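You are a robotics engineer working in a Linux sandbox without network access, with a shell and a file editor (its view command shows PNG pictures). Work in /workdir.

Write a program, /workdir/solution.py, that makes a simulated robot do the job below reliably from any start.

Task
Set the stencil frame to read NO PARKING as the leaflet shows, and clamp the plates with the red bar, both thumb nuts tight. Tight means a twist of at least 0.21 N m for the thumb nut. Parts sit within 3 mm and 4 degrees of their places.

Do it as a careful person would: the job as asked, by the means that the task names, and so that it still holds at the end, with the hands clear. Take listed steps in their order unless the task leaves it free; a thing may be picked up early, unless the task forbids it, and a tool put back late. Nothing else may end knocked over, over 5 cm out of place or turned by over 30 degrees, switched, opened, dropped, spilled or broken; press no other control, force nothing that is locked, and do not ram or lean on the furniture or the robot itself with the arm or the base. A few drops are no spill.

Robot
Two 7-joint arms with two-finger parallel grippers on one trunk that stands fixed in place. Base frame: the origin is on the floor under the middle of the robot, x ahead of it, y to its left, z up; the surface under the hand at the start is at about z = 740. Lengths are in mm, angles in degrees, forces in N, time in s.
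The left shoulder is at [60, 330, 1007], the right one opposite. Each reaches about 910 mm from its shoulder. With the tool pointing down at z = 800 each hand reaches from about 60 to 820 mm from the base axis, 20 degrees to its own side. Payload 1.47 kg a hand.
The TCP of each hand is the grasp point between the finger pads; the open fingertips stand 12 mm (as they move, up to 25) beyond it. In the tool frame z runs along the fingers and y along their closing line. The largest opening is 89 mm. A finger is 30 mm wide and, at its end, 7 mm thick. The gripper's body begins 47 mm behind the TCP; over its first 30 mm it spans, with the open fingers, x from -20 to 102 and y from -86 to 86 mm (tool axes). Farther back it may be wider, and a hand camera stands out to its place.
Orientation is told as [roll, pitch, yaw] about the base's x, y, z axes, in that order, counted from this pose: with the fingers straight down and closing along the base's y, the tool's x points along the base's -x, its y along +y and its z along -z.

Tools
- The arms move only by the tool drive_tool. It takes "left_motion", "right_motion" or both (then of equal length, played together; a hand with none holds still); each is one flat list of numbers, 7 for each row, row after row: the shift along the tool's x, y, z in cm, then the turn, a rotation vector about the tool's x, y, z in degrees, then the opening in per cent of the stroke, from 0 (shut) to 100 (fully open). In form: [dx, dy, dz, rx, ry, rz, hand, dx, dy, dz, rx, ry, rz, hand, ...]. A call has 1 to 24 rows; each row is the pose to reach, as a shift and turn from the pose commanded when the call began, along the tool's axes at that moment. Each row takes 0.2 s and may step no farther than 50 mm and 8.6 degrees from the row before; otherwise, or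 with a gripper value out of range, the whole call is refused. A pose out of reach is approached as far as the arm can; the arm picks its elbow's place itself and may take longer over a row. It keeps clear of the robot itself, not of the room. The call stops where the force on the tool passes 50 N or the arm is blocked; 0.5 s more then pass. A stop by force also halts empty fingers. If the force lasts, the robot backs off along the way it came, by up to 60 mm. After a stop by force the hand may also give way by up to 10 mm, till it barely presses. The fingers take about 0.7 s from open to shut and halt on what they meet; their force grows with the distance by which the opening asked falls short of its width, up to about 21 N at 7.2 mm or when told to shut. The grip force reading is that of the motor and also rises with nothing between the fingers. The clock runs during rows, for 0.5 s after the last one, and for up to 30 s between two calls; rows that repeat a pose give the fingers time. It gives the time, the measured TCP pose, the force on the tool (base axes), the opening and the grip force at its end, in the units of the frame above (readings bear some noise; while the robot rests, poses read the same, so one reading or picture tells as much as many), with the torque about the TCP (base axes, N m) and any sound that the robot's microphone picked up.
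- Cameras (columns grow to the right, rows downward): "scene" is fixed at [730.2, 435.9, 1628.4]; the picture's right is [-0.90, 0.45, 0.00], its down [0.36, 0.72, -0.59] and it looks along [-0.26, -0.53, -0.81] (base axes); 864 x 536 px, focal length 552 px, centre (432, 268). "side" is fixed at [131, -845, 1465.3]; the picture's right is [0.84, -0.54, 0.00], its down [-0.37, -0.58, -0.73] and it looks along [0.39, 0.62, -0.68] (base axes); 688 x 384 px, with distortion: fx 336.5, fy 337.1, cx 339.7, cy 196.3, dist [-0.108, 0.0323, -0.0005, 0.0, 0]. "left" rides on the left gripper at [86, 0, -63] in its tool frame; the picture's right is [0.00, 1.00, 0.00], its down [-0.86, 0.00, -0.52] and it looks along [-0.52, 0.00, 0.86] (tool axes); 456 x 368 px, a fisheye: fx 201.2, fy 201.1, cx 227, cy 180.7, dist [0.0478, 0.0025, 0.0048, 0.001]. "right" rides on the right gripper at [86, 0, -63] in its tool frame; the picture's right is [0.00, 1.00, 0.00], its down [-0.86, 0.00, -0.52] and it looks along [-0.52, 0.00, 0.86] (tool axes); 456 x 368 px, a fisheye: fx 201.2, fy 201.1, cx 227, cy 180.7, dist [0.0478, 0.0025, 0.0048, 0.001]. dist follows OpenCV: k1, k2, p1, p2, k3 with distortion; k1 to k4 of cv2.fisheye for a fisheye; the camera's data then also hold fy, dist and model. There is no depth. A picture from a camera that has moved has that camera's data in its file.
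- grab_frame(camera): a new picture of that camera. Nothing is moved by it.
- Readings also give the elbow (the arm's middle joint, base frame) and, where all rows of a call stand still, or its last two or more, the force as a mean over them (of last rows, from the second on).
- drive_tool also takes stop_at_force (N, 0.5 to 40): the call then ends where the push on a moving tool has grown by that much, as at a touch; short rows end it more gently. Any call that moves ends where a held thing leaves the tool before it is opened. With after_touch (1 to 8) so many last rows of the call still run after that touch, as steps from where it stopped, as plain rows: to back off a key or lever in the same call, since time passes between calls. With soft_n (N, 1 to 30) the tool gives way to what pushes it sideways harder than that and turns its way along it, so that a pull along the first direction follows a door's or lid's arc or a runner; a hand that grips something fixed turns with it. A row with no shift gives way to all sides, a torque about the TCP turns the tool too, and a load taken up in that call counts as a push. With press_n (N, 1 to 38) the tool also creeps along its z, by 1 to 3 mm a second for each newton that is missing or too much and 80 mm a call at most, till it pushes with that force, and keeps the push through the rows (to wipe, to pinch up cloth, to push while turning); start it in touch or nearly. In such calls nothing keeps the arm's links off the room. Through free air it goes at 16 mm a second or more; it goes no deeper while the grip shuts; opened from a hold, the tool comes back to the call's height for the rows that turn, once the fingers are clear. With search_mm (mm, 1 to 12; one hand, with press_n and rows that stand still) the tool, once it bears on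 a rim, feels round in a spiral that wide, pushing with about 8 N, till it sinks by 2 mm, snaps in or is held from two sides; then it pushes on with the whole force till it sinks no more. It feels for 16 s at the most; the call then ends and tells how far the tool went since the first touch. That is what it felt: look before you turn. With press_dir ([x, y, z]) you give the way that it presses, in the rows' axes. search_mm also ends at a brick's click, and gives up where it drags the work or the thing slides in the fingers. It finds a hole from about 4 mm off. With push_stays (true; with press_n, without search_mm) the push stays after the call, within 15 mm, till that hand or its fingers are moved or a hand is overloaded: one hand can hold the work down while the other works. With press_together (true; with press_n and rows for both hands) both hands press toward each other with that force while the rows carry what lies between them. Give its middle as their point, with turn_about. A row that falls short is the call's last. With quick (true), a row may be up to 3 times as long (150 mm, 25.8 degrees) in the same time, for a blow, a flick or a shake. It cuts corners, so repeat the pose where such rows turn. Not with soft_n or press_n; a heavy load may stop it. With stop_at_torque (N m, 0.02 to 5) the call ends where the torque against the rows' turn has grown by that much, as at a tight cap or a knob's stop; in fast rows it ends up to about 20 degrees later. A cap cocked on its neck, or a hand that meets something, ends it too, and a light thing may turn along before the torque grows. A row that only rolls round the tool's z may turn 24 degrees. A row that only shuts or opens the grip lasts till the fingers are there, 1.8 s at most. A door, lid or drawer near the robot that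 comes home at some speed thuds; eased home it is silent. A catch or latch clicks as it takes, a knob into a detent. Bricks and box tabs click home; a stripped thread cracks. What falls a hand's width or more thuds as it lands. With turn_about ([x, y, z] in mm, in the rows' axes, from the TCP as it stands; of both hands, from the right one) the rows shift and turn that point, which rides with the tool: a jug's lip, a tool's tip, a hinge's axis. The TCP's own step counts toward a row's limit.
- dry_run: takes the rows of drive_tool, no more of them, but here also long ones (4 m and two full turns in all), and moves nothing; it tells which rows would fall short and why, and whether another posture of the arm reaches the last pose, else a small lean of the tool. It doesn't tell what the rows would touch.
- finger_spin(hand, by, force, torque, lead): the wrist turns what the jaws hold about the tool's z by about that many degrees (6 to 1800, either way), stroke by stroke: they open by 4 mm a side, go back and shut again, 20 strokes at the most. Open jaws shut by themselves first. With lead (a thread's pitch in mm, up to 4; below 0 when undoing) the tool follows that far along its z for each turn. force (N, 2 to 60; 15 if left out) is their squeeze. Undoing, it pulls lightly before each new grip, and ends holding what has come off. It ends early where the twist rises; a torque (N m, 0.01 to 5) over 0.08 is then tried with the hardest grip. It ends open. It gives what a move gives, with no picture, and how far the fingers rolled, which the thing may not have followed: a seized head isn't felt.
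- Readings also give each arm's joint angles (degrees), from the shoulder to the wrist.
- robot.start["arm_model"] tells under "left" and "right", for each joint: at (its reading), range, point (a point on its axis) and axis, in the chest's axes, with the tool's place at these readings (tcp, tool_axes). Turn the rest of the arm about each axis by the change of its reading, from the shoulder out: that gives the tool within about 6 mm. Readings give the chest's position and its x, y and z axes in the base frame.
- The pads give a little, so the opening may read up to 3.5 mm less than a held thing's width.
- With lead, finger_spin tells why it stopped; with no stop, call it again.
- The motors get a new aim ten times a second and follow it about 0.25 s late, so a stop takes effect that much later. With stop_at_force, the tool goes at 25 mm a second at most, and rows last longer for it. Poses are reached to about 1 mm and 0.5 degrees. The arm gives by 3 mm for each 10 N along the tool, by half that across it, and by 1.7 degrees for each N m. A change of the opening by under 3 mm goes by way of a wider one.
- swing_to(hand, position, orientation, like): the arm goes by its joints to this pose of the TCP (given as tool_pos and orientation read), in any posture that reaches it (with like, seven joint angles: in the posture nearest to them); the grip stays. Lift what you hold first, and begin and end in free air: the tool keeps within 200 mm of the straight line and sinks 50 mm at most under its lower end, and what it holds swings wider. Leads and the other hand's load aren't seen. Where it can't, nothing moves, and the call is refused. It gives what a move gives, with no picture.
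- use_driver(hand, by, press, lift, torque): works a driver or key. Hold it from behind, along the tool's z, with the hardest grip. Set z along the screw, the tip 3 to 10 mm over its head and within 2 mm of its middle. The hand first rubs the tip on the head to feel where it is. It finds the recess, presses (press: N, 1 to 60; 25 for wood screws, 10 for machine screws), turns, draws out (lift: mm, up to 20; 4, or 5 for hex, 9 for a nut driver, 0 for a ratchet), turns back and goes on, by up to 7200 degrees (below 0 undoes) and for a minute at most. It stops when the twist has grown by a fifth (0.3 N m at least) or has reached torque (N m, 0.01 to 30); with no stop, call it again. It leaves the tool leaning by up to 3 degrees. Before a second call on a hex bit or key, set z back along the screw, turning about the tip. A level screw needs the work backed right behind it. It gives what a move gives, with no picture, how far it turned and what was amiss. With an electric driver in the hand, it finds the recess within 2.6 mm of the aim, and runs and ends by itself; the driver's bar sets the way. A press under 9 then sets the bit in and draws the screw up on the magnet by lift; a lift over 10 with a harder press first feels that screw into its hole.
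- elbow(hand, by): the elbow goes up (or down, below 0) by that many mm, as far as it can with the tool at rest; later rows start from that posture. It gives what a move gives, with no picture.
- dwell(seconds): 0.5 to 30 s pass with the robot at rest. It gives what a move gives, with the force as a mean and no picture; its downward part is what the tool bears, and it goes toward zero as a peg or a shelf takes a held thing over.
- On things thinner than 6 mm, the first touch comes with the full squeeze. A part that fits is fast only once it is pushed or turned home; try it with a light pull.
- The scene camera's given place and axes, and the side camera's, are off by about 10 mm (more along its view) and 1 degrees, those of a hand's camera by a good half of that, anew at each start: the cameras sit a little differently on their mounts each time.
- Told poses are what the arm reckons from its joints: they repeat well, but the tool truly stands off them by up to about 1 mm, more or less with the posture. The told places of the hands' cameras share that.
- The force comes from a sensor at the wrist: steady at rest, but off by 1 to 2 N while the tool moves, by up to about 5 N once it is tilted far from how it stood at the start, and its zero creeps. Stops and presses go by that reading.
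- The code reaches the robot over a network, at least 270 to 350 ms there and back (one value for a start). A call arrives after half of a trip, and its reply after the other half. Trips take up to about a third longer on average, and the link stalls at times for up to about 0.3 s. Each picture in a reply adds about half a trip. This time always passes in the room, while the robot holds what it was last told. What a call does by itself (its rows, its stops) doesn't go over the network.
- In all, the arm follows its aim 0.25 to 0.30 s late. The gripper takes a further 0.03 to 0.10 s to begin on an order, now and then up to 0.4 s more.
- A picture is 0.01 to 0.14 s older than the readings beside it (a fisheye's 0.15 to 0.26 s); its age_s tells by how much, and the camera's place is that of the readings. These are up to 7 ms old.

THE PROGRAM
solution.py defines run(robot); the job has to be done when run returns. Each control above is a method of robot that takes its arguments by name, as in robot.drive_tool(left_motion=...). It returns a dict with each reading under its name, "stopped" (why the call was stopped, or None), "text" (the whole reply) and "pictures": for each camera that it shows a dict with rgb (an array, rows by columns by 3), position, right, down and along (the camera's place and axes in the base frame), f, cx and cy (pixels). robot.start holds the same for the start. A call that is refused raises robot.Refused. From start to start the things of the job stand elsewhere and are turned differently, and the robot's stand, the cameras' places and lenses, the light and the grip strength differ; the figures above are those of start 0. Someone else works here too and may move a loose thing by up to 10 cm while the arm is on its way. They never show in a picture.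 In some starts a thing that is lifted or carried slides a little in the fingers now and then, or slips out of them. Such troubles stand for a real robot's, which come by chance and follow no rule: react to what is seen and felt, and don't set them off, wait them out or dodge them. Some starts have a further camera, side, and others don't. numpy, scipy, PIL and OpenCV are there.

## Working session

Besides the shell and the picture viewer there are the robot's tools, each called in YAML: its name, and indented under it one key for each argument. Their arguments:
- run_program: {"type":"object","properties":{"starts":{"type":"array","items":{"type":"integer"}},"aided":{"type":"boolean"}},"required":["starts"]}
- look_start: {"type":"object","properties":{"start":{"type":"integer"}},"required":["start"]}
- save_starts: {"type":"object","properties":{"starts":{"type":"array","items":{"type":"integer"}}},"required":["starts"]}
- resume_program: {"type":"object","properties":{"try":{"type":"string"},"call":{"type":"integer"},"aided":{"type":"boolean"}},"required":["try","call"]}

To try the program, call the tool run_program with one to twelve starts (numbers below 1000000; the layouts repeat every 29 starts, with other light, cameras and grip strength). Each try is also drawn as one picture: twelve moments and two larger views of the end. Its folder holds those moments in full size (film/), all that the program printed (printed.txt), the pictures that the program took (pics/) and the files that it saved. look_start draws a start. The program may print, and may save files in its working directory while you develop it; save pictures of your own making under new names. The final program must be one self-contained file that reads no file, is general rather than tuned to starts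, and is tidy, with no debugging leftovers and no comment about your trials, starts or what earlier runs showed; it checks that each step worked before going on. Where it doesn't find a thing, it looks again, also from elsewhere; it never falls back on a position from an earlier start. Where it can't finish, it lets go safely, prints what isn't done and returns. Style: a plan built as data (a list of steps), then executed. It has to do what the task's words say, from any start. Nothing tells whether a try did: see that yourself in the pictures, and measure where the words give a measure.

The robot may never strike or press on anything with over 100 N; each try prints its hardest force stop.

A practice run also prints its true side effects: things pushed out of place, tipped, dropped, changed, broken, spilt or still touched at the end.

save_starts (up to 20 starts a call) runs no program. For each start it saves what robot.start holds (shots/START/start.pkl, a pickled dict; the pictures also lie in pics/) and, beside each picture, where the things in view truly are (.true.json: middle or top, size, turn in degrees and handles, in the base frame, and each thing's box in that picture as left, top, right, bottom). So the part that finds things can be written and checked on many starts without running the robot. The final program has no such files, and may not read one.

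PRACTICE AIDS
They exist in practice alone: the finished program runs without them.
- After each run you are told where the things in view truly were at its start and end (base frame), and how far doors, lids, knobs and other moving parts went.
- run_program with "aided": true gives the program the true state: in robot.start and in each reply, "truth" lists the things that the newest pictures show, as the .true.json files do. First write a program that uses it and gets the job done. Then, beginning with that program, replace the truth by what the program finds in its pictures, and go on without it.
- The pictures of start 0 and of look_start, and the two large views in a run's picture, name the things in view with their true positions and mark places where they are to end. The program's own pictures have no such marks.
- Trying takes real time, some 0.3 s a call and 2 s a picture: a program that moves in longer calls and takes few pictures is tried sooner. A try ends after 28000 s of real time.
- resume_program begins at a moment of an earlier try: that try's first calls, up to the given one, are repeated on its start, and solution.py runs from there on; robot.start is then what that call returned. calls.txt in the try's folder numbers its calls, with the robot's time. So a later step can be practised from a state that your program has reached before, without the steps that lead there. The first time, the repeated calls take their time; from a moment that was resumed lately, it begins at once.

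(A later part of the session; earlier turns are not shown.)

View /workdir/v/a.png

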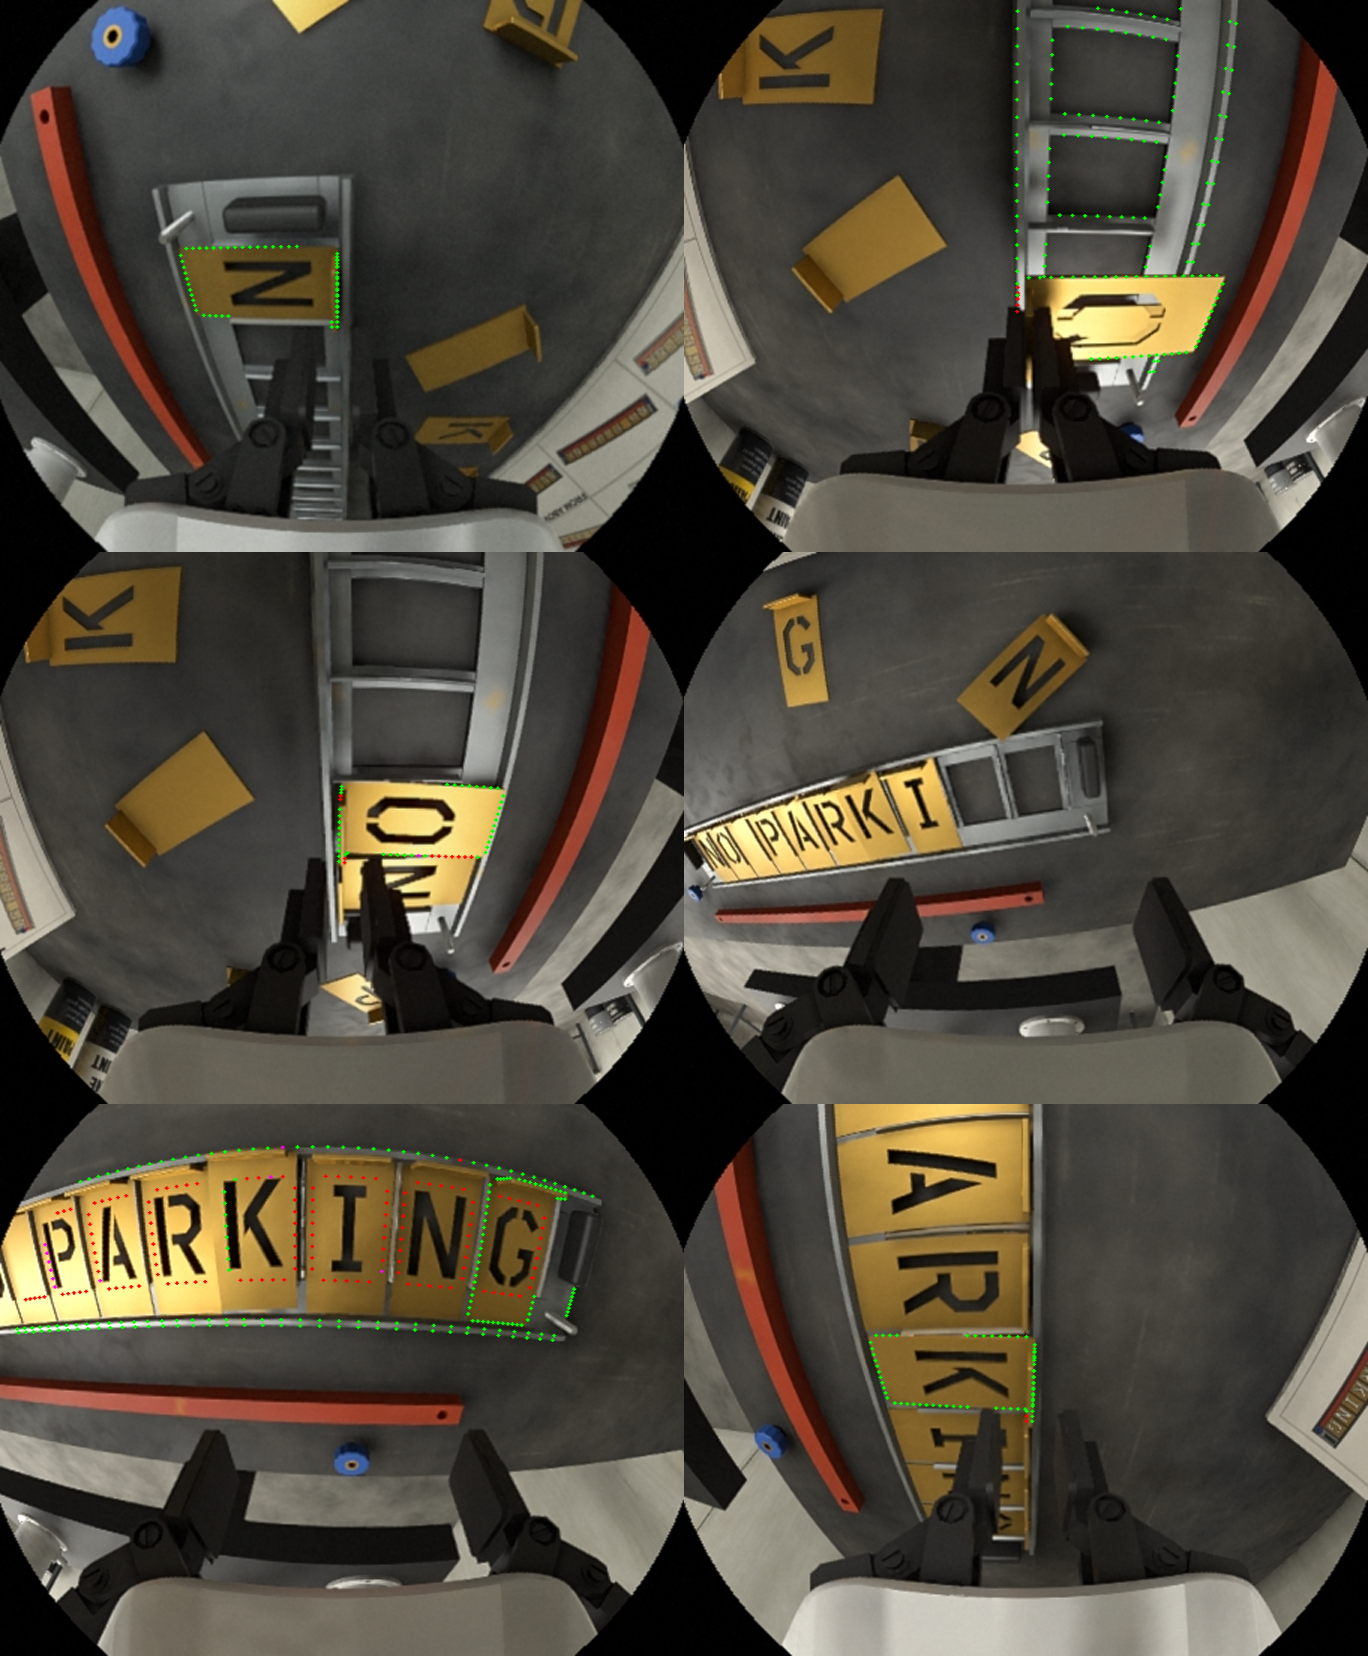

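```bash
cd /workdir; wc -l src/*; cat dev/mk.sh; cat src/a_see.py
```

```text
  546 src/a_see.py
  245 src/b_move.py
  558 src/c_job.py
 1349 total
#!/bin/bash
# mk.sh final | mk.sh [resume-tuple [explore-file]]
cd /workdir
cat src/a_see.py src/b_move.py src/c_job.py > dev/prog.py
if [ "$1" = final ]; then cp dev/prog.py solution.py; else (cat dev/prog.py; sed "s/@RESUME@/${1:-None}/" dev/wrap.py; [ -n "$2" ] && cat $2) > solution.py; fi
python3 -c "import solution" 
"""Set the stencil frame to NO PARKING and clamp the plates with the red bar and its two thumb nuts.

The parts are found by fitting their edges to pictures of the hand cameras, which are first
calibrated on the frame. PLAN, at the end of the file, lists the leaflet's steps; each is carried
out, checked and, if need be, tried again. Lengths are in mm, angles in degrees, poses are 4 x 4.
"""
from contextlib import suppress
from dataclasses import dataclass
from itertools import combinations, product

import cv2
import numpy as np
from numpy.linalg import inv, norm
from scipy.ndimage import gaussian_filter1d
from scipy.optimize import least_squares
from scipy.spatial.transform import Rotation


# ---------------------------------------------------------------------------------------- geometry

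def pose(shift=(0, 0, 0), turn=(0, 0, 0)):
    """The pose with this origin and this rotation vector."""
    result = np.eye(4)
    result[:3, :3] = Rotation.from_rotvec(turn, degrees=True).as_matrix()
    result[:3, 3] = shift
    return result


def offset(first, second):
    """Shift and rotation vector that lead from one pose to another, in the first one's axes."""
    step = inv(first) @ second
    return np.r_[step[:3, 3], Rotation.from_matrix(step[:3, :3]).as_rotvec(degrees=True)]


def between(first, second, share):
    step = share * offset(first, second)
    return first @ pose(step[:3], step[3:])


def placed(where, points):
    return np.asarray(points, float) @ where[:3, :3].T + where[:3, 3]


def raised(where, height):
    return pose((0, 0, height)) @ where


def on_table(x, y, yaw):
    return pose((x, y, TABLE), (0, 0, yaw))


def yaw_of(where):
    return np.degrees(np.arctan2(where[1, 0], where[0, 0]))


def tilt_of(where):
    """The angle between a pose's z axis and the plumb line."""
    return np.degrees(np.arccos(min(1.0, abs(where[2, 2]))))


def apart(first, second):
    """The distance between two poses as seen from above."""
    return norm(first[:2, 3] - second[:2, 3])


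def unit(vectors):
    return vectors / (norm(vectors, axis=-1, keepdims=True) + 1e-12)


def corners(boxes):
    return np.array([corner for box in boxes for corner in product(*box)], float)


def rays_hit(eye, points, boxes, length=1.0):
    """Which rays from the eye through the points meet a box, within so many times their length."""
    hit = np.zeros(len(points), bool)
    way = points - eye
    way[np.abs(way) < 1e-9] = 1e-9
    for box in boxes:
        low, high = (np.array(box, float).T - eye)[:, None] / way
        enter, leave = np.minimum(low, high).max(1), np.maximum(low, high).min(1)
        hit |= (enter < leave) & (leave > 0) & (enter < length)
    return hit


# ------------------------------------------------------------------------------------------- parts
# A part's origin is the middle of its underside. On plates and frame, x runs along the text and
# y towards the letters' tops. Boxes are given by their ranges in x, y and z.

TABLE = 740.0
TEXT = "NO PARKING"
POCKET_PITCH = 51.0
POCKET_FLOOR = 4.5
RIM_TOP = 11.0
STUD_X, STUD_Y, STUD_TOP = 271.0, -34.3, 36.0
SHEET = 2.0
TAB_Y = 43.5
BAR_HEIGHT = 16.0
THREAD_PITCH = 1.0
LEAFLET_SLOPE = 62.0

GREY, BRASS, RED, BLUE = range(4)

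O_HALF = [(2, 27.5), (5, 27.5), (12, 20.5), (12, -9), (5, -16), (2, -16)]
O_OTHER_HALF = [(-x, y) for x, y in O_HALF]
STEM = [(-12, -17), (-12, 29)]
BOWL = [(-3, 27.5), (6, 27.5), (12, 21.5), (12, 10), (6, 4), (-3, 4)]
STROKES = {
    " ": [],
    "N": [STEM, [(-10, 28), (10, -16)], [(12, -17), (12, 29)]],
    "O": [O_HALF[1:-1], O_OTHER_HALF[1:-1]],
    "P": [STEM, BOWL],
    "A": [[(-12, -17), (-0.5, 29)], [(5, 15), (12, -17)], [(0, -5), (8, -5)]],
    "R": [STEM, BOWL, [(3, 1), (11.5, -17)]],
    "K": [STEM, [(-3, 8), (10.5, 29)], [(-1, 9), (11.5, -17)]],
    "I": [[(0, -16), (0, 27.5)], [(-6.5, 27.5), (6.5, 27.5)], [(-6.5, -16), (6.5, -16)]],
    "G": [O_OTHER_HALF[1:-1], [(4, 27.5), (6, 27.5), (11, 21.5)], [(6, 3), (12, 3), (12, -9), (5, -16)]],
}


def edge_points(points, tangent, falling, colour, faces=((0, 0, 0), (0, 0, 0))):
    """Rows of: point, tangent, the way in which the colour falls off, two face normals, colour.

    Points with face normals count only while they lie on the part's outline."""
    columns = [points, tangent, falling, *faces, [colour]]
    return np.hstack([np.broadcast_to(c, (len(points), np.shape(c)[-1])) for c in columns]).astype(float)


def line(start, end, spacing, *rest):
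    start, end = np.array(start, float), np.array(end, float)
    count = int(norm(end - start) / spacing)
    share = (np.arange(count) + 1.0) / (count + 1)
    return edge_points(start + share[:, None] * (end - start), unit(end - start), *rest)


def circle(centre, radius, sense, colour, cap=None):
    angle = np.radians(np.arange(0, 360, 11.25))
    out = np.c_[np.cos(angle), np.sin(angle), 0 * angle]
    faces = [(out, (0, 0, cap))] if cap else []
    return edge_points(centre + radius * out, np.cross(out, (0, 0, 1)), sense * out, colour, *faces)


def outline(box, colour):
    """The twelve edges of a box."""
    edges = []
    for (a, b), i, j in product(combinations(range(3), 2), (0, 1), (0, 1)):
        ends = np.array(box, float).T
        ends[:, a], ends[:, b] = box[a][i], box[b][j]
        faces = np.eye(3)[a] * (2 * i - 1), np.eye(3)[b] * (2 * j - 1)
        edges.append(line(*ends, 3.5 + norm(ends[1] - ends[0]) / 100, faces[0] + faces[1], colour, faces))
    return edges


def pocket(index):
    """Where the plate for this letter of the text belongs in the frame."""
    return pose(((index - (len(TEXT) - 1) / 2) * POCKET_PITCH, 0, POCKET_FLOOR))


def stud(side):
    """The top of the stud at the start (-1) or the end (1) of the text."""
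    return pose((side * STUD_X, STUD_Y, STUD_TOP))


class Shape:
    def __init__(self, boxes, edges, screens=None):
        self.boxes = boxes
        self.edges = np.vstack(edges)
        self.screens = boxes if screens is None else screens  # what may hide its own edges


PLATE_BOXES = [((-23.6, 23.6), (-45.1, 45.1), (1.2, SHEET)), ((-19.5, 19.5), (42, 45), (SHEET, 20))]
BAR_BOX = ((-286, 286), (-9, 9), (0, BAR_HEIGHT))
BAR_SEAT = pose((0, STUD_Y, POCKET_FLOOR + SHEET))
HANDLES = [(sorted((side * 266, side * 284)), (-8, 40), (POCKET_FLOOR, 23)) for side in (-1, 1)]
STUDS = [((x - 3, x + 3), (STUD_Y - 3, STUD_Y + 3), (POCKET_FLOOR, STUD_TOP)) for x in (-STUD_X, STUD_X)]
DIVIDERS = [((x - 1.2, x + 1.2), (-23, 46), (POCKET_FLOOR, RIM_TOP)) for x in POCKET_PITCH * np.arange(-5, 6)]


def assembly(fitted):
    """The frame with these parts in it: plates by their place in the text, and "bar"."""
    clamped = "bar" in fitted
    front = -20 if clamped else -45
    edges = [line((-289, 51.3, RIM_TOP), (289, 51.3, RIM_TOP), 8, (0, 1, 0), GREY)]
    edges += [line((x, front, POCKET_FLOOR), (x, 45, POCKET_FLOOR), 3, (x, 0, 0), GREY) for x in (-289, 289)]
    screens = HANDLES + STUDS + DIVIDERS
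    if clamped:
        screens.append(BAR_BOX + BAR_SEAT[:3, 3:])
        edges += outline(screens[-1], RED)
    else:
        edges += [line((-289, y, RIM_TOP), (289, y, RIM_TOP), 12, (0, y + 50, 0), GREY) for y in (-51.3, -47.6)]
    for index in range(len(TEXT)):
        if index in fitted:
            screens.append(PLATE_BOXES[1] + pocket(index)[:3, 3:])
            for x in PLATE_BOXES[0][0]:
                edges.append(line(*placed(pocket(index), [(x, front, 1.6), (x, 40, 1.6)]), 8, (x, 0, 0), BRASS))
        else:
            window = placed(pocket(index), [(-20.5, -24.2, 0), (20.5, -24.2, 0), (20.5, 36, 0), (-20.5, 36, 0)])
            for start, end in zip(window, np.roll(window, -1, 0)):
                edges.append(line(start, end, 7, np.cross((0, 0, 1), end - start), GREY))
    return Shape([((-289, 289), (-53, 53), (0, RIM_TOP))] + HANDLES + STUDS, edges, screens)


FRAME = assembly(())
PLATE = Shape(PLATE_BOXES, [edge for box in PLATE_BOXES for edge in outline(box, BRASS)])
BAR = Shape([BAR_BOX], outline(BAR_BOX, RED) + [circle((x, 0, BAR_HEIGHT), 4, -1, RED) for x in (-STUD_X, STUD_X)], [])
NUT = Shape([((-14, 14), (-14, 14), (0, 18))],
            [circle((0, 0, 18), 5.5, -1, BLUE), circle((0, 0, 17.5), 13.3, 1, BLUE, cap=1),
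             circle((0, 0, 6.3), 13.3, 1, BLUE, cap=-1)], [])
# The leaflet's origin is the middle of its lower edge; y runs up the sheet and z out of it.
LEAFLET = Shape([((-210, 210), (0, 297), (-3, 0))],
                [line((-210, 0, 0), (210, 0, 0), 15, (0, -1, 0), GREY)]
                + [line((x, 0, 0), (x, 200, 0), 10, (x, 0, 0), GREY) for x in (-210, 210)], [])


# ------------------------------------------------------------------------------------------ seeing

CAMERA_MOUNT = pose((86.15, 0, -62.7), (0, -31.13, 0)) @ pose(turn=(0, 0, 90))

# How far a fit may stray from its first guess: along and about the part's x, y and z.
NUDGED = (3, 3, 0.7, 0.15, 0.15, 0.5)
LYING = (20, 20, 0.3, 0.15, 0.15, 20)
UNCALIBRATED = (20, 20, 10, 1.5, 1.5, 5)
ANYHOW = (20, 20, 15, 15, 15, 20)


def fingertip(opening):
    """How far the fingertips stand beyond the TCP."""
    return np.interp(opening, (0, 26, 40, 65, 89), (25, 25, 24, 20, 12.5))


def hand_boxes(opening):
    """What of the hand shows in its own camera, in the tool's axes."""
    tip, half = fingertip(opening), opening / 2
    boxes = [((-45, 45), (-90, 90), (-150, -45))]
    for side in (-1, 1):
        for inner, outer, width, back in ((-0.5, 9, 16, -1), (-0.5, 17, 17, 16), (-3, 45, 20, 44)):
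            across = sorted((side * (half + inner), side * (half + outer)))
            boxes.append(((-width, width), across, (-60, tip - back)))
    return boxes


class View:
    """A picture from a hand's fisheye camera."""

    def __init__(self, picture, arm):
        self.arm = arm
        self.hand = hand_boxes(arm.opening)
        self.focal = np.array([picture["f"], picture["fy"]])
        self.centre = np.array([picture["cx"], picture["cy"]])
        self.lens = np.r_[np.asarray(picture["dist"])[::-1], 1.0]
        axes = Rotation.from_matrix(np.c_[picture["right"], picture["down"], picture["along"]])
        self.tool = between(arm.pose, pose(picture["position"], axes.as_rotvec(degrees=True)) @ inv(CAMERA_MOUNT), 0.5)

        rgb = np.asarray(picture["rgb"], np.float32)
        patches = cv2.blur(rgb, (5, 5))[::4, ::4].reshape(-1, 3)
        plain = patches[(patches.min(1) > np.maximum(25, 0.6 * patches.max(1))) & (patches.max(1) < 240)]
        red, green, blue = cv2.split(rgb / np.median(plain / plain[:, 1:2], axis=0))
        self.colours = [np.minimum(np.minimum(red, green), blue), green - blue - 0.2 * (red - green),
                        red - green - 0.5 * (green - blue), blue - red]
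        self.colours[BRASS] -= np.maximum(green - red, 0)
        self.light = np.maximum(red, blue) + 25

    @property
    def camera(self):
        return self.tool @ self.arm.mount

    def project(self, points):
        local = placed(inv(self.camera), points)
        aside = norm(local[..., :2], axis=-1, keepdims=True) + 1e-9
        angle = np.arctan2(aside, local[..., 2:])
        return self.centre + self.focal * local[..., :2] / aside * angle * np.polyval(self.lens, angle ** 2)

    def in_picture(self, pixels):
        inside = (pixels > 5) & (pixels < np.array(self.light.shape[::-1]) - 6)
        return inside.all(-1) & (norm((pixels - self.centre) / self.focal, axis=-1) < 1.09)

    def shows(self, points, screens=()):
        """Which points are in the picture and hidden by neither the hand nor a (pose, boxes) pair."""
        shown = self.in_picture(self.project(points))
        for where, boxes in [(self.tool, self.hand), *screens]:
            back = inv(where)
            shown[shown] = ~rays_hit(placed(back, self.camera[:3, 3]), placed(back, points[shown]), boxes)
        return shown

    def share(self, colour):
        """A picture of how surely each pixel has that colour, from 0 to 1."""
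        return np.clip((self.colours[colour] / self.light - 0.08) / 0.14, 0, 1)

    def match_edges(self, shape, where, span, screens):
        """Seek the shape's edges within span mm of where they should be.

        Gives for each point in view: how it moves across its edge as the part moves, how many
        pixels off the edge was found, and whether it was."""
        point, tangent, falling, face_a, face_b, colour = np.hsplit(shape.edges, [3, 6, 9, 12, 15])
        eye = placed(inv(where), self.camera[:3, 3])
        sight = unit(eye - point)
        across = unit(np.cross(tangent, sight))
        across *= np.sign((across * falling).sum(1, keepdims=True))
        turning = (face_a * sight).sum(1) * (face_b * sight).sum(1) < 0
        keep = np.where(face_a.any(1), turning & ~rays_hit(eye, point + 1.5 * across, shape.screens, 2.0),
                        ~rays_hit(eye, point - across, shape.screens))
        keep &= ~rays_hit(eye, point + 0.2 * across, shape.screens)
        keep &= (sight @ where[2, :3] > 0.4) & self.shows(placed(where, point), screens)
        for other, boxes in screens:
            if boxes is shape.boxes:  # no edge shows against another part of the same kind
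                step = inv(other) @ where
                keep &= ~rays_hit(placed(step, eye), placed(step, point + 1.5 * across), boxes, np.inf)
        if not keep.any():
            return np.zeros((0, 6)), np.zeros(0), np.zeros(0, bool)
        point, tangent, across, colour = point[keep], tangent[keep], across[keep], colour[keep, 0]

        pixel = self.project(placed(where, point))
        along = unit(self.project(placed(where, point + 0.1 * tangent)) - pixel)
        normal = along[:, ::-1] * (1, -1)
        scale = 10 * ((self.project(placed(where, point + 0.1 * across)) - pixel) * normal).sum(1, keepdims=True)
        normal, scale = normal * np.sign(scale), np.abs(scale)
        reach = np.maximum(span * scale, 2.0)
        steps = np.arange(-np.ceil(reach.max()) - 2.5, np.ceil(reach.max()) + 2.6, 0.25)
        profile = np.zeros((len(point), len(steps)))
        for which in np.unique(colour):
            rows = colour == which
            for beside in (-1.5, -0.5, 0.5, 1.5):
                grid = (pixel + beside * along)[rows, None] + steps[:, None] * normal[rows, None]
                profile[rows] += sample(self.colours[int(which)], grid) / 4

        slope = -gaussian_filter1d(profile, 2.5, axis=1, order=1)
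        peaks = (slope >= np.roll(slope, 1, 1)) & (slope >= np.roll(slope, -1, 1)) & (np.abs(steps) <= reach)
        rows = np.arange(len(point))
        best = 9 + np.argmax((peaks * slope * (1 - 0.4 * np.abs(steps) / reach))[:, 9:-9], axis=1)
        before, at, after = (slope[rows, best + k] for k in (-1, 0, 1))
        miss = steps[best] + 0.125 * (before - after) / np.minimum(before - 2 * at + after, -1e-6)
        inner, outer = profile[rows, best - 8], profile[rows, best + 8]
        found = peaks[rows, best] & (inner - outer > np.maximum(9, np.where(colour == GREY, 0.12, 0.4) * inner))
        return scale * np.c_[across, np.radians(np.cross(point, across))], miss, found


def sample(image, pixels):
    return cv2.remap(image, pixels.astype(np.float32), None, cv2.INTER_LINEAR, borderMode=cv2.BORDER_REPLICATE)


@dataclass
class Fit:
    pose: np.ndarray
    support: float  # the share of the edge points in view that lie on an edge in the picture


def fit(shape, guess, views, slack, span=6.0, screens=()):
    """Move the shape from the guessed pose till its edges lie on those in the pictures."""
    where, firmness = guess, 1 / np.array(slack, float) ** 2
    for reach in (span, span, span / 2, span / 4, 1.0, 1.0):
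        matches = [view.match_edges(shape, where, reach, screens) for view in views]
        motion, miss, found = (np.concatenate(column) for column in zip(*matches))
        if found.sum() < 12:
            return Fit(guess, 0.0)
        motion, miss, step = motion[found], miss[found], np.zeros(6)
        strayed = offset(guess, where)
        scale = norm(motion[:, :3], axis=1)
        for narrowing in (1, 2, 3, 5, 8):
            tolerance = np.maximum(0.3, scale * reach / narrowing)
            weighted = motion.T * 6 / (1 + ((miss - motion @ step) / tolerance) ** 2) ** 2
            step = np.linalg.solve(weighted @ motion + np.diag(firmness), weighted @ miss - firmness * strayed)
        where = where @ pose(step[:3], step[3:])
    return Fit(where, np.sum(np.abs(miss - motion @ step) < 0.4 + 0.6 * scale) / len(found))


def best_of(fits):
    return max(fits, key=lambda found: found.support, default=Fit(np.eye(4), 0.0))


class TopView:
    """A level grid in front of the robot, on which pictures are laid and searched for patterns."""
    CELL = 3.0

    def __init__(self, height, near=None, radius=0):
        low, high = ((120, -900), (1080, 900)) if near is None else (near[:2, 3] - radius, near[:2, 3] + radius)
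        x, y = np.meshgrid(*(np.arange(a, b, self.CELL) for a, b in zip(low, high)))
        self.points = np.dstack([x, y, np.full_like(x, TABLE + height)])

    def lay(self, views, image_of, screens=()):
        """The mean of what the views show of each cell; steep, close views count most."""
        total, weights = np.zeros((2, *self.points.shape[:2]), np.float32)
        coarse = self.points[1::3, 1::3]
        for view in views:
            sight = view.camera[:3, 3] - coarse
            weight = view.shows(coarse.reshape(-1, 3), screens).reshape(coarse.shape[:2]) * unit(sight)[..., 2] ** 6
            weight = cv2.resize(weight, total.shape[::-1], interpolation=cv2.INTER_NEAREST)
            total += weight * sample(image_of(view), view.project(self.points))
            weights += weight
        return total / np.maximum(weights, 1e-9), weights > 0.003

    def search(self, image, pattern, yaws, count, spacing):
        """The poses at which the image is most like the pattern, best first, with their scores.

        The pattern is painted from rectangles (x range, y range, 1 for high or -1 for low)."""
        half = int(max(np.hypot(np.abs(xs).max(), np.abs(ys).max()) for xs, ys, _ in pattern) / self.CELL) + 1
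        cells = self.CELL * np.dstack(np.meshgrid(*[np.arange(-half, half + 1)] * 2))
        score, best_yaw = np.full(image.shape, -1, np.float32), np.zeros(image.shape)
        for yaw in yaws:
            x, y = np.moveaxis(cells @ pose(turn=(0, 0, yaw))[:2, :2], 2, 0)
            paint = np.zeros(x.shape, np.float32)
            for xs, ys, value in pattern:
                paint[(x > xs[0]) & (x < xs[1]) & (y > ys[0]) & (y < ys[1])] = value
            paint /= np.where(paint > 0, np.sum(paint > 0), np.sum(paint < 0))
            match = cv2.filter2D(image.astype(np.float32), -1, paint, borderType=cv2.BORDER_CONSTANT)
            best_yaw[match > score] = yaw
            score = np.maximum(score, match)
        places = []
        while len(places) < count and score.max() > 0.12:
            cell = np.unravel_index(score.argmax(), score.shape)
            places.append(on_table(*self.points[cell][:2], best_yaw[cell]))
            score[norm(self.points - self.points[cell], axis=2) < spacing] = -1
        return places


def find_frame(view, slack, near=None, fitted=(), screens=()):
    """The frame: light metal round ten dark windows, with the studs' rail the wider one."""
    top, shape = TopView(POCKET_FLOOR, near, 420), assembly(fitted)
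    grey, shown = top.lay([view], lambda v: 40 * np.log(cv2.blur(v.colours[GREY], (2, 2)) + 10))
    ground = cv2.medianBlur(np.where(shown, grey, np.percentile(grey[shown], 40)).astype(np.uint8), 71)
    pattern = [((-304, 304), (-66, 66), -1), ((-289, 289), (-52, 52), 1)]
    for index in range(len(TEXT)):
        x = pocket(index)[0, 3]
        pattern.append(((x - 23, x + 23), (-45, 45), -1) if index in fitted else ((x - 20, x + 20), (-24, 36), -1))
    yaws = np.arange(0, 180, 2) if near is None else yaw_of(near) + np.arange(-20, 21, 2)
    metal = shown * np.clip((grey - ground) / 16, 0, 1)
    guesses = [guess for half_turn in ((0, 180) if near is None else (0,))
               for guess in top.search(metal, pattern, yaws + half_turn, 3, 30)]
    rough = best_of(fit(shape, guess, [view], slack, span, screens) for guess in guesses for span in (4, 10))
    shifts = POCKET_PITCH * np.arange(-2, 2.1, 0.25)
    return best_of(fit(shape, rough.pose @ pose((shift, 0, 0)), [view], slack, 5, screens) for shift in shifts)


def find_leaflet(views):
    """The leaflet: a white sheet that rises from the dark table."""
    top = TopView(0)
    grey, shown = top.lay(views, lambda view: view.colours[GREY])
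    white = shown * (np.clip(grey / np.percentile(grey[shown], 35) - 1.2, 0, 1) - 0.5)
    pattern = [((-250, 250), (-30, 20), -1), ((-210, 210), (0, 40), 1)]
    guesses = top.search(white, pattern, np.arange(-135, -44, 3), 6, 60)
    return best_of(fit(LEAFLET, guess @ pose((0, 0, 2), (LEAFLET_SLOPE, 0, 0)), views, (20, 20, 20, 2, 5, 5), 15)
                   for guess in guesses)


def stencil(letter):
    """The letter's cut-out as a picture over LETTER_GRID."""
    fine = np.zeros(8 * np.array(LETTER_GRID.shape[:2]), np.uint8)
    for stroke in STROKES[letter]:
        cv2.polylines(fine, [np.int32((stroke - LETTER_GRID[0, 0, :2]) * 4 + 4)], False, 255, 25)
    return cv2.GaussianBlur(fine, (0, 0), 4)[4::8, 4::8].ravel() / 255


LETTER_GRID = np.dstack(np.meshgrid(np.arange(-19.0, 20, 2), np.arange(-37.0, 38, 2), SHEET))
STENCILS = {letter: stencil(letter) for letter in STROKES}


def read_letter(where, views, screens):
    """The letter cut into the plate at this pose, and how like its stencil it looks, up to 1."""
    points = placed(where, LETTER_GRID).reshape(-1, 3)
    total, weights = np.zeros((2, len(points)))
    for view in views:
        sight = view.camera[:3, 3] - where[:3, 3]
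        sharpness = (max(0.0, sight @ where[:3, 2]) * 1e4 / norm(sight) ** 3) ** 2
        weight = sharpness * view.shows(points, [(where, PLATE_BOXES[1:]), *screens])
        if weight.any():
            brass = sample(view.colours[BRASS], view.project(points)[None])[0]
            total += weight * np.clip(1 - brass / max(5.0, np.percentile(brass[weight > 0], 70)), 0, 1)
            weights += weight
    shown = weights > 0
    if shown.mean() < 0.6:
        return None, 0.0
    cut = total[shown] / weights[shown]
    x, y, _ = LETTER_GRID.reshape(-1, 3)[shown].T / 30
    shading = np.column_stack([x ** i * y ** j for i in range(3) for j in range(4 - i)])
    columns = np.column_stack([cut] + [cutout[shown] for cutout in STENCILS.values()])
    cut, *cutouts = (columns - shading @ np.linalg.lstsq(shading, columns, rcond=None)[0]).T
    likeness = dict(zip(STENCILS, unit(np.array(cutouts)) @ unit(cut)))
    likeness[" "] = 1 - 7 * np.abs(cut).mean()
    return max(likeness.items(), key=lambda item: item[1])


def fit_anyhow(shape, guess, views, screens):
    return best_of(fit(shape, guess, views, ANYHOW, span, screens) for span in (2.5, 5, 9))


def loose_fits(shape, guess, views, screens, span=6.0):
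    """Fits of a loose part: as lying flat and, less readily believed, as lying askew on something."""
    flat = fit(shape, pose(guess[:3, 3], (0, 0, yaw_of(guess))), views, LYING, span, screens)
    askew = [fit_anyhow(shape, start, views, screens) for start in (guess, flat.pose) if flat.support < 0.93]
    return [flat] + [Fit(found.pose, found.support - 0.1) for found in askew
                     if placed(found.pose, corners(shape.boxes))[:, 2].min() > TABLE - 3]


@dataclass(eq=False)
class Part:
    name: str  # a plate's letter, "bar" or "nut"
    shape: Shape
    pose: np.ndarray


def identify_plate(guess, views, screens):
    """The plate that lies about here, either way round, or None."""
    readings = []
    for half_turn in (0, 180):
        for found in loose_fits(PLATE, guess @ pose(turn=(0, 0, half_turn)), views, screens):
            letter, likeness = read_letter(found.pose, views, screens)
            if found.support > 0.55 and likeness > 0.65:
                readings.append((found.support + likeness, Part(letter, PLATE, found.pose)))
    return max(readings, key=lambda reading: reading[0], default=(0, None))[1]


def closest(views, shape, where, screens):
    """The three views that show a part at this pose from closest by."""
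    showing = [view for view in views if view.shows(placed(where, corners(shape.boxes)), screens).mean() > 0.5]
    return sorted(showing, key=lambda view: norm(view.camera[:3, 3] - where[:3, 3]))[:3]


def find_plates(views, screens, near=None):
    top = TopView(SHEET, near, 250)
    brass, _ = top.lay(views, lambda view: view.share(BRASS), screens)
    pattern = [((-32, 32), (-54, 54), -1), ((-23.5, 23.5), (-45, 45), 1), ((-15, 15), (-30, 30), 0)]
    plates = []
    for guess in top.search(brass, pattern, range(0, 180, 6), 20, 44):
        readings = (identify_plate(guess, [view], screens) for view in closest(views, PLATE, guess, screens))
        plate = next(filter(None, readings), None)
        if plate and all(apart(plate.pose, other.pose) > 35 for other in plates):
            plates.append(plate)
    return plates


def find_bar(views, screens):
    top = TopView(BAR_HEIGHT - 3)
    red, _ = top.lay(views, lambda view: view.share(RED))
    pattern = [((-330, 330), (-25, 25), -1), ((-286, 286), (-11, 11), 1)]
    found = best_of(found for guess in top.search(red, pattern, np.arange(0, 180, 1.5), 1, 50)
                    for found in loose_fits(BAR, guess, views, screens, 12))
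    return [Part("bar", BAR, found.pose)] if found.support > 0.3 else []


def find_nuts(views, screens, near=None):
    top = TopView(14, near, 250)
    blue, _ = top.lay(views, lambda view: view.share(BLUE))
    pattern = [((-26, 26), (-26, 26), -1), ((-19, 19), (-19, 19), 0), ((-13, 13), (-13, 13), 1)]
    fits = [best_of(found for view in closest(views, NUT, guess, screens)
                    for found in loose_fits(NUT, guess, [view], screens))
            for guess in top.search(blue, pattern, [0], 5, 26)]
    return [Part("nut", NUT, found.pose) for found in fits if found.support > 0.6]
```

```bash
cd /workdir; cat src/b_move.py
```

```text
def calibrate(arm, sightings):
    """Set the arm's camera mount so that all (view, frame pose) pairs show one frame on the table."""
    marks = corners([((-50, 100, 190, 280), (-45, 45), (POCKET_FLOOR,))])
    marks[:, 0] *= np.sign(arm.side * sightings[0][1][1, 0])
    seen = [(view.tool, unit(placed(inv(view.camera) @ frame, marks))) for view, frame in sightings]

    def misses(values):
        mount, frame = CAMERA_MOUNT @ pose(values[:3], values[3:6]), on_table(*values[6:])
        gaps = [200 * (unit(placed(inv(tool @ mount) @ frame, marks)) - sights) for tool, sights in seen]
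        return np.r_[np.ravel(gaps), values[:6] / (20, 20, 20, 2, 2, 2)]

    first = sightings[0][1]
    solved = least_squares(misses, np.r_[np.zeros(6), first[:2, 3], yaw_of(first)], loss="soft_l1")
    require(np.percentile(np.abs(solved.fun), 90) < 1.5, "the pictures of the frame disagree")
    arm.mount = CAMERA_MOUNT @ pose(solved.x[:3], solved.x[3:6])
    return on_table(*solved.x[6:])


# ------------------------------------------------------------------------------------------ moving

DOWN = pose(turn=(0, 180, 0))
FULL_OPENING = 88.9
WRIST_BEHIND, WRIST_ASIDE = 246.7, 76.0
STRETCH_RANGE = (135.0, 638.0)
WINDING_RANGE = (25.0, 335.0)
ROWS_PER_CALL = 24
TOUCH = 4.0


class Trouble(Exception):
    """A step did not go as it should."""


def require(condition, complaint):
    if not condition:
        raise Trouble(complaint)


def hand_balls(opening):
    """The hand as balls (x, y, z, radius) in the tool's axes."""
    tip, half = fingertip(opening), opening / 2
    balls = [(84, 0, -68, 24), (50, 0, -90, 30), (0, 0, -140, 65), (0, 0, -WRIST_BEHIND, 70)]
    for side in (-1, 1):
        balls += [(x, side * (half + 3.5), tip - 3.5, 3.5) for x in (-11, -4, 4, 11)]
        balls += [(0, side * (half + 6), tip - 32, 16), (0, side * (half + 22), -38, 26), (0, side * 35, -88, 42)]
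    return np.array(balls)


def clearance(where, balls, obstacles):
    """The least gap between balls that ride with a pose and the boxes of (pose, boxes) pairs."""
    gap = np.inf
    for origin, boxes in obstacles:
        centres = placed(inv(origin) @ where, balls[:, :3])[:, None]
        low, high = np.moveaxis(np.array(boxes, float), 2, 0)
        gap = min(gap, np.min(norm(centres - np.clip(centres, low, high), axis=2) - balls[:, 3:]))
    return gap


def paced(curve, step=42.0, turn=7.6):
    """One pose for each row along curve(0) to curve(1), starting and ending gently."""
    shares = np.linspace(0, 1, 121)
    poses = [curve(share) for share in shares]
    steps = np.array([offset(a, b) for a, b in zip(poses, poses[1:])])
    effort = np.r_[0, np.cumsum(np.maximum(norm(steps[:, :3], axis=1) / step, norm(steps[:, 3:], axis=1) / turn))]
    speeds = np.r_[0.5, np.ones(int(effort[-1])), 0.5]
    return [curve(share) for share in np.interp(np.cumsum(speeds) / speeds.sum() * effort[-1], effort, shares)]


class Arm:
    """What is known of one arm, and what it can reach.

    A stance is a tool pose as: azimuth about the shoulder, distance from it, height, winding of the
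    wrist, and lean as a rotation vector. Moves between stances keep the joints within their ranges."""

    def __init__(self, name, side, start):
        self.name, self.side = name, side
        self.shoulder = np.array(start["chest position"]) + np.array([60, side * 330, 0]) @ start["chest axes"]
        self.mount = CAMERA_MOUNT
        self.read(start)
        self.aim, self.grip = self.pose, self.opening

    def read(self, reply):
        turn = Rotation.from_euler("xyz", reply[f"{self.name}_orientation"], degrees=True)
        self.pose = pose(reply[f"{self.name}_tool_pos"], turn.as_rotvec(degrees=True)) @ DOWN
        self.opening = reply[f"{self.name}_opening"]
        self.joints = reply[f"{self.name}_joint angles"]

    def holds_something(self):
        return self.grip == 0 and self.opening > 1

    def rows(self, path):
        hand = min(100, 100 * self.grip / FULL_OPENING)
        return np.ravel([[*offset(self.aim, where) / (10, 10, 10, 1, 1, 1), hand] for where in path]).tolist()

    def reckon_aim(self, path, stopped):
        """Keep track of the commanded pose, drawing it to the measured one so that it cannot drift."""
        aims = path[-1:]
        if stopped:
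            aims = [between(a, b, share) for a, b in zip([self.aim, *path], path) for share in np.linspace(0, 1, 21)]
        aim = min(aims, key=lambda where: norm(offset(where, self.pose)))
        self.aim = between(aim, self.pose, 0.15) if norm(offset(aim, self.pose)) < 4 else self.pose

    def stance(self, where):
        x, y, _ = where[:3, 3] - self.shoulder
        azimuth = np.degrees(np.arctan2(y, x))
        yaw = np.degrees(np.arctan2(-where[0, 1], where[1, 1]))
        lean = offset(pose(turn=(0, 0, yaw)), where @ DOWN)[3:]
        return np.r_[azimuth, np.hypot(x, y), where[2, 3], self.side * (yaw - azimuth) % 360, lean]

    def pose_at(self, azimuth, distance, height, winding, *lean):
        x, y = self.shoulder[:2] + distance * pose(turn=(0, 0, azimuth))[:2, 0]
        return pose((x, y, height), (0, 0, azimuth + self.side * winding)) @ pose(turn=lean or (0, 0, 0)) @ DOWN

    def upright(self, place, winding):
        return self.pose_at(*self.stance(pose(place) @ DOWN)[:3], winding)

    def wrist(self, where):
        """Where the wrist stands from the shoulder with the tool at this pose: along its z, and across."""
        x, y, z = placed(inv(where), self.shoulder)
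        return -z - WRIST_BEHIND, np.hypot(x, y) - WRIST_ASIDE

    def stretch(self, where):
        return np.hypot(*self.wrist(where))

    def wrist_bend(self, where):
        """The angle between forearm and tool; the arm steers badly where it is near zero."""
        along, across = self.wrist(where)
        forearm = np.interp(self.stretch(where), (200, 360, 520, 640), (70, 62, 46, 24))
        return np.degrees(np.arctan2(across, along)) - forearm

    def reaches(self, where):
        return (STRETCH_RANGE[0] < self.stretch(where) < STRETCH_RANGE[1]
                and WINDING_RANGE[0] < self.stance(where)[3] < WINDING_RANGE[1])


class Hands:
    """The robot's two arms, and the calls that move them."""

    def __init__(self, robot):
        self.robot = robot
        self.arms = [Arm("left", 1, robot.start), Arm("right", -1, robot.start)]

    def call(self, control, **arguments):
        try:
            reply = getattr(self.robot, control)(**arguments)
        except self.robot.Refused as refusal:
            raise Trouble(f"{control} was refused: {refusal}") from refusal
        for arm in self.arms:
            arm.read(reply)
        return reply

    def look(self, arm):
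        return View(self.robot.grab_frame(camera=arm.name)["pictures"][arm.name], arm)

    def drive(self, paths, **options):
        """Lead each arm through its list of poses, all in step; gives why they stopped, if they did."""
        for first in range(0, max(map(len, paths.values())), ROWS_PER_CALL):
            legs = {arm: path[first:first + ROWS_PER_CALL] for arm, path in paths.items()}
            motions = {f"{arm.name}_motion": arm.rows(leg) for arm, leg in legs.items()}
            stopped = self.call("drive_tool", **motions, **options)["stopped"]
            for arm, leg in legs.items():
                arm.reckon_aim(leg, stopped)
            if stopped:
                return stopped
        return None

    def follow(self, paths):
        """Drive through free air, and check that the arms arrive."""
        stopped = self.drive(paths)
        require(not stopped, f"the move was stopped: {stopped}")
        for arm, path in paths.items():
            require(norm(offset(arm.pose, path[-1])) < 6, f"the {arm.name} arm fell short")

    def move(self, targets, step=25.0):
        """Go straight to nearby poses."""
        starts = {arm: arm.aim for arm in targets}
        ways = np.array([offset(starts[arm], target) for arm, target in targets.items()])
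        count = 1 + int(max(norm(ways[:, :3], axis=1).max() / step, norm(ways[:, 3:], axis=1).max() / 6))
        shares = np.arange(1, count + 1) / count
        self.follow({arm: [between(starts[arm], target, share) for share in shares] for arm, target in targets.items()})

    def lift(self, arms, height):
        self.move({arm: raised(arm.aim, height) for arm in arms}, step=16.0)

    def lower(self, targets, step=2.0, force=TOUCH):
        """Sink plumb onto the targets, slowly; gives whether something was touched on the way."""
        drop = max(arm.pose[2, 3] - target[2, 3] for arm, target in targets.items())
        heights = np.linspace(drop, 0, int(np.clip(drop / step + 2, 2, ROWS_PER_CALL - 1)))
        paths = {arm: [between(arm.aim, raised(target, drop), 0.5)] + [raised(target, height) for height in heights]
                 for arm, target in targets.items()}
        return bool(self.drive(paths, stop_at_force=force))

    def wiggle(self, arms, radius):
        """Go round in a level spiral and back to its middle."""
        spiral = [pose(pose(turn=(0, 0, 1080 * share))[:3, 0] * radius * share) for share in np.linspace(0, 1, 46)]
        self.drive({arm: [step @ arm.aim for step in spiral] + [arm.aim] * 2 for arm in arms})

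    def press(self, arm, **search):
        """Press down lightly; with search_mm, feel round till the held thing sinks."""
        self.drive({arm: [arm.aim] * 8}, press_n=8, **search)
        arm.aim = arm.pose

    def spin(self, arm, angle, torque):
        """Screw in what is between the fingers; gives whether the twist rose to the torque."""
        reply = self.call("finger_spin", hand=arm.name, by=float(angle), torque=torque, lead=THREAD_PITCH)
        arm.aim, arm.grip = arm.pose, arm.opening
        return "rose to the torque" in (reply["stopped"] or "")

    def set_grip(self, arms, opening):
        for arm in arms:
            arm.grip = opening
        self.drive({arm: [arm.aim] * 2 for arm in arms})

    def swing(self, arm, target):
        """Go by the joints, ending with the elbow up."""
        azimuth, _, _, winding = arm.stance(target)[:4]
        turn = Rotation.from_matrix((target @ DOWN)[:3, :3]).as_euler("xyz", degrees=True)
        reply = self.call("swing_to", hand=arm.name, position=target[:3, 3].tolist(), orientation=turn.tolist(),
                          like=[float(-arm.side * azimuth), 0, 0, 130, 0, 50, float(winding - 180)])
        arm.reckon_aim([target], reply["stopped"])
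        require(not reply["stopped"], f"the swing was stopped: {reply['stopped']}")

    def travel(self, arm, target, obstacles, load=()):
        """Go to a far pose, drawing the hand in on the way as far as the obstacles need."""
        balls = np.vstack([hand_balls(arm.grip), *([*point, 0] for point in load)])
        if abs(np.prod(np.sin(np.radians(arm.joints[1:3])))) > 0.3:  # the elbow has swung aside
            self.call("elbow", hand=arm.name, by=150)
        self.follow({arm: self.route(arm, target, balls, obstacles)})

    @staticmethod
    def route(arm, target, balls, obstacles):
        start, end = arm.stance(arm.aim), arm.stance(target)
        start[3] += 360 * np.round((arm.joints[6] + 180 - start[3]) / 360)
        margin = min(25, *(clearance(where, balls, obstacles) - 3 for where in (arm.pose, target)))
        for rise, limit in product((0, 100, 250), (900, 600, 520, 440, 360, 290)):
            knots = np.array([start, start, end, end])
            knots[1:3, 1] = np.minimum(knots[1:3, 1], limit)
            knots[1:3, 2] += rise
            path = paced(lambda share: arm.pose_at(*(np.interp(3 * share, range(4), column) for column in knots.T)))
            if all(clearance(where, balls, obstacles) > margin and arm.stretch(where) < STRETCH_RANGE[1] + 4
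                   for where in path):
                return path
        raise Trouble(f"there is no free way for the {arm.name} hand")
```

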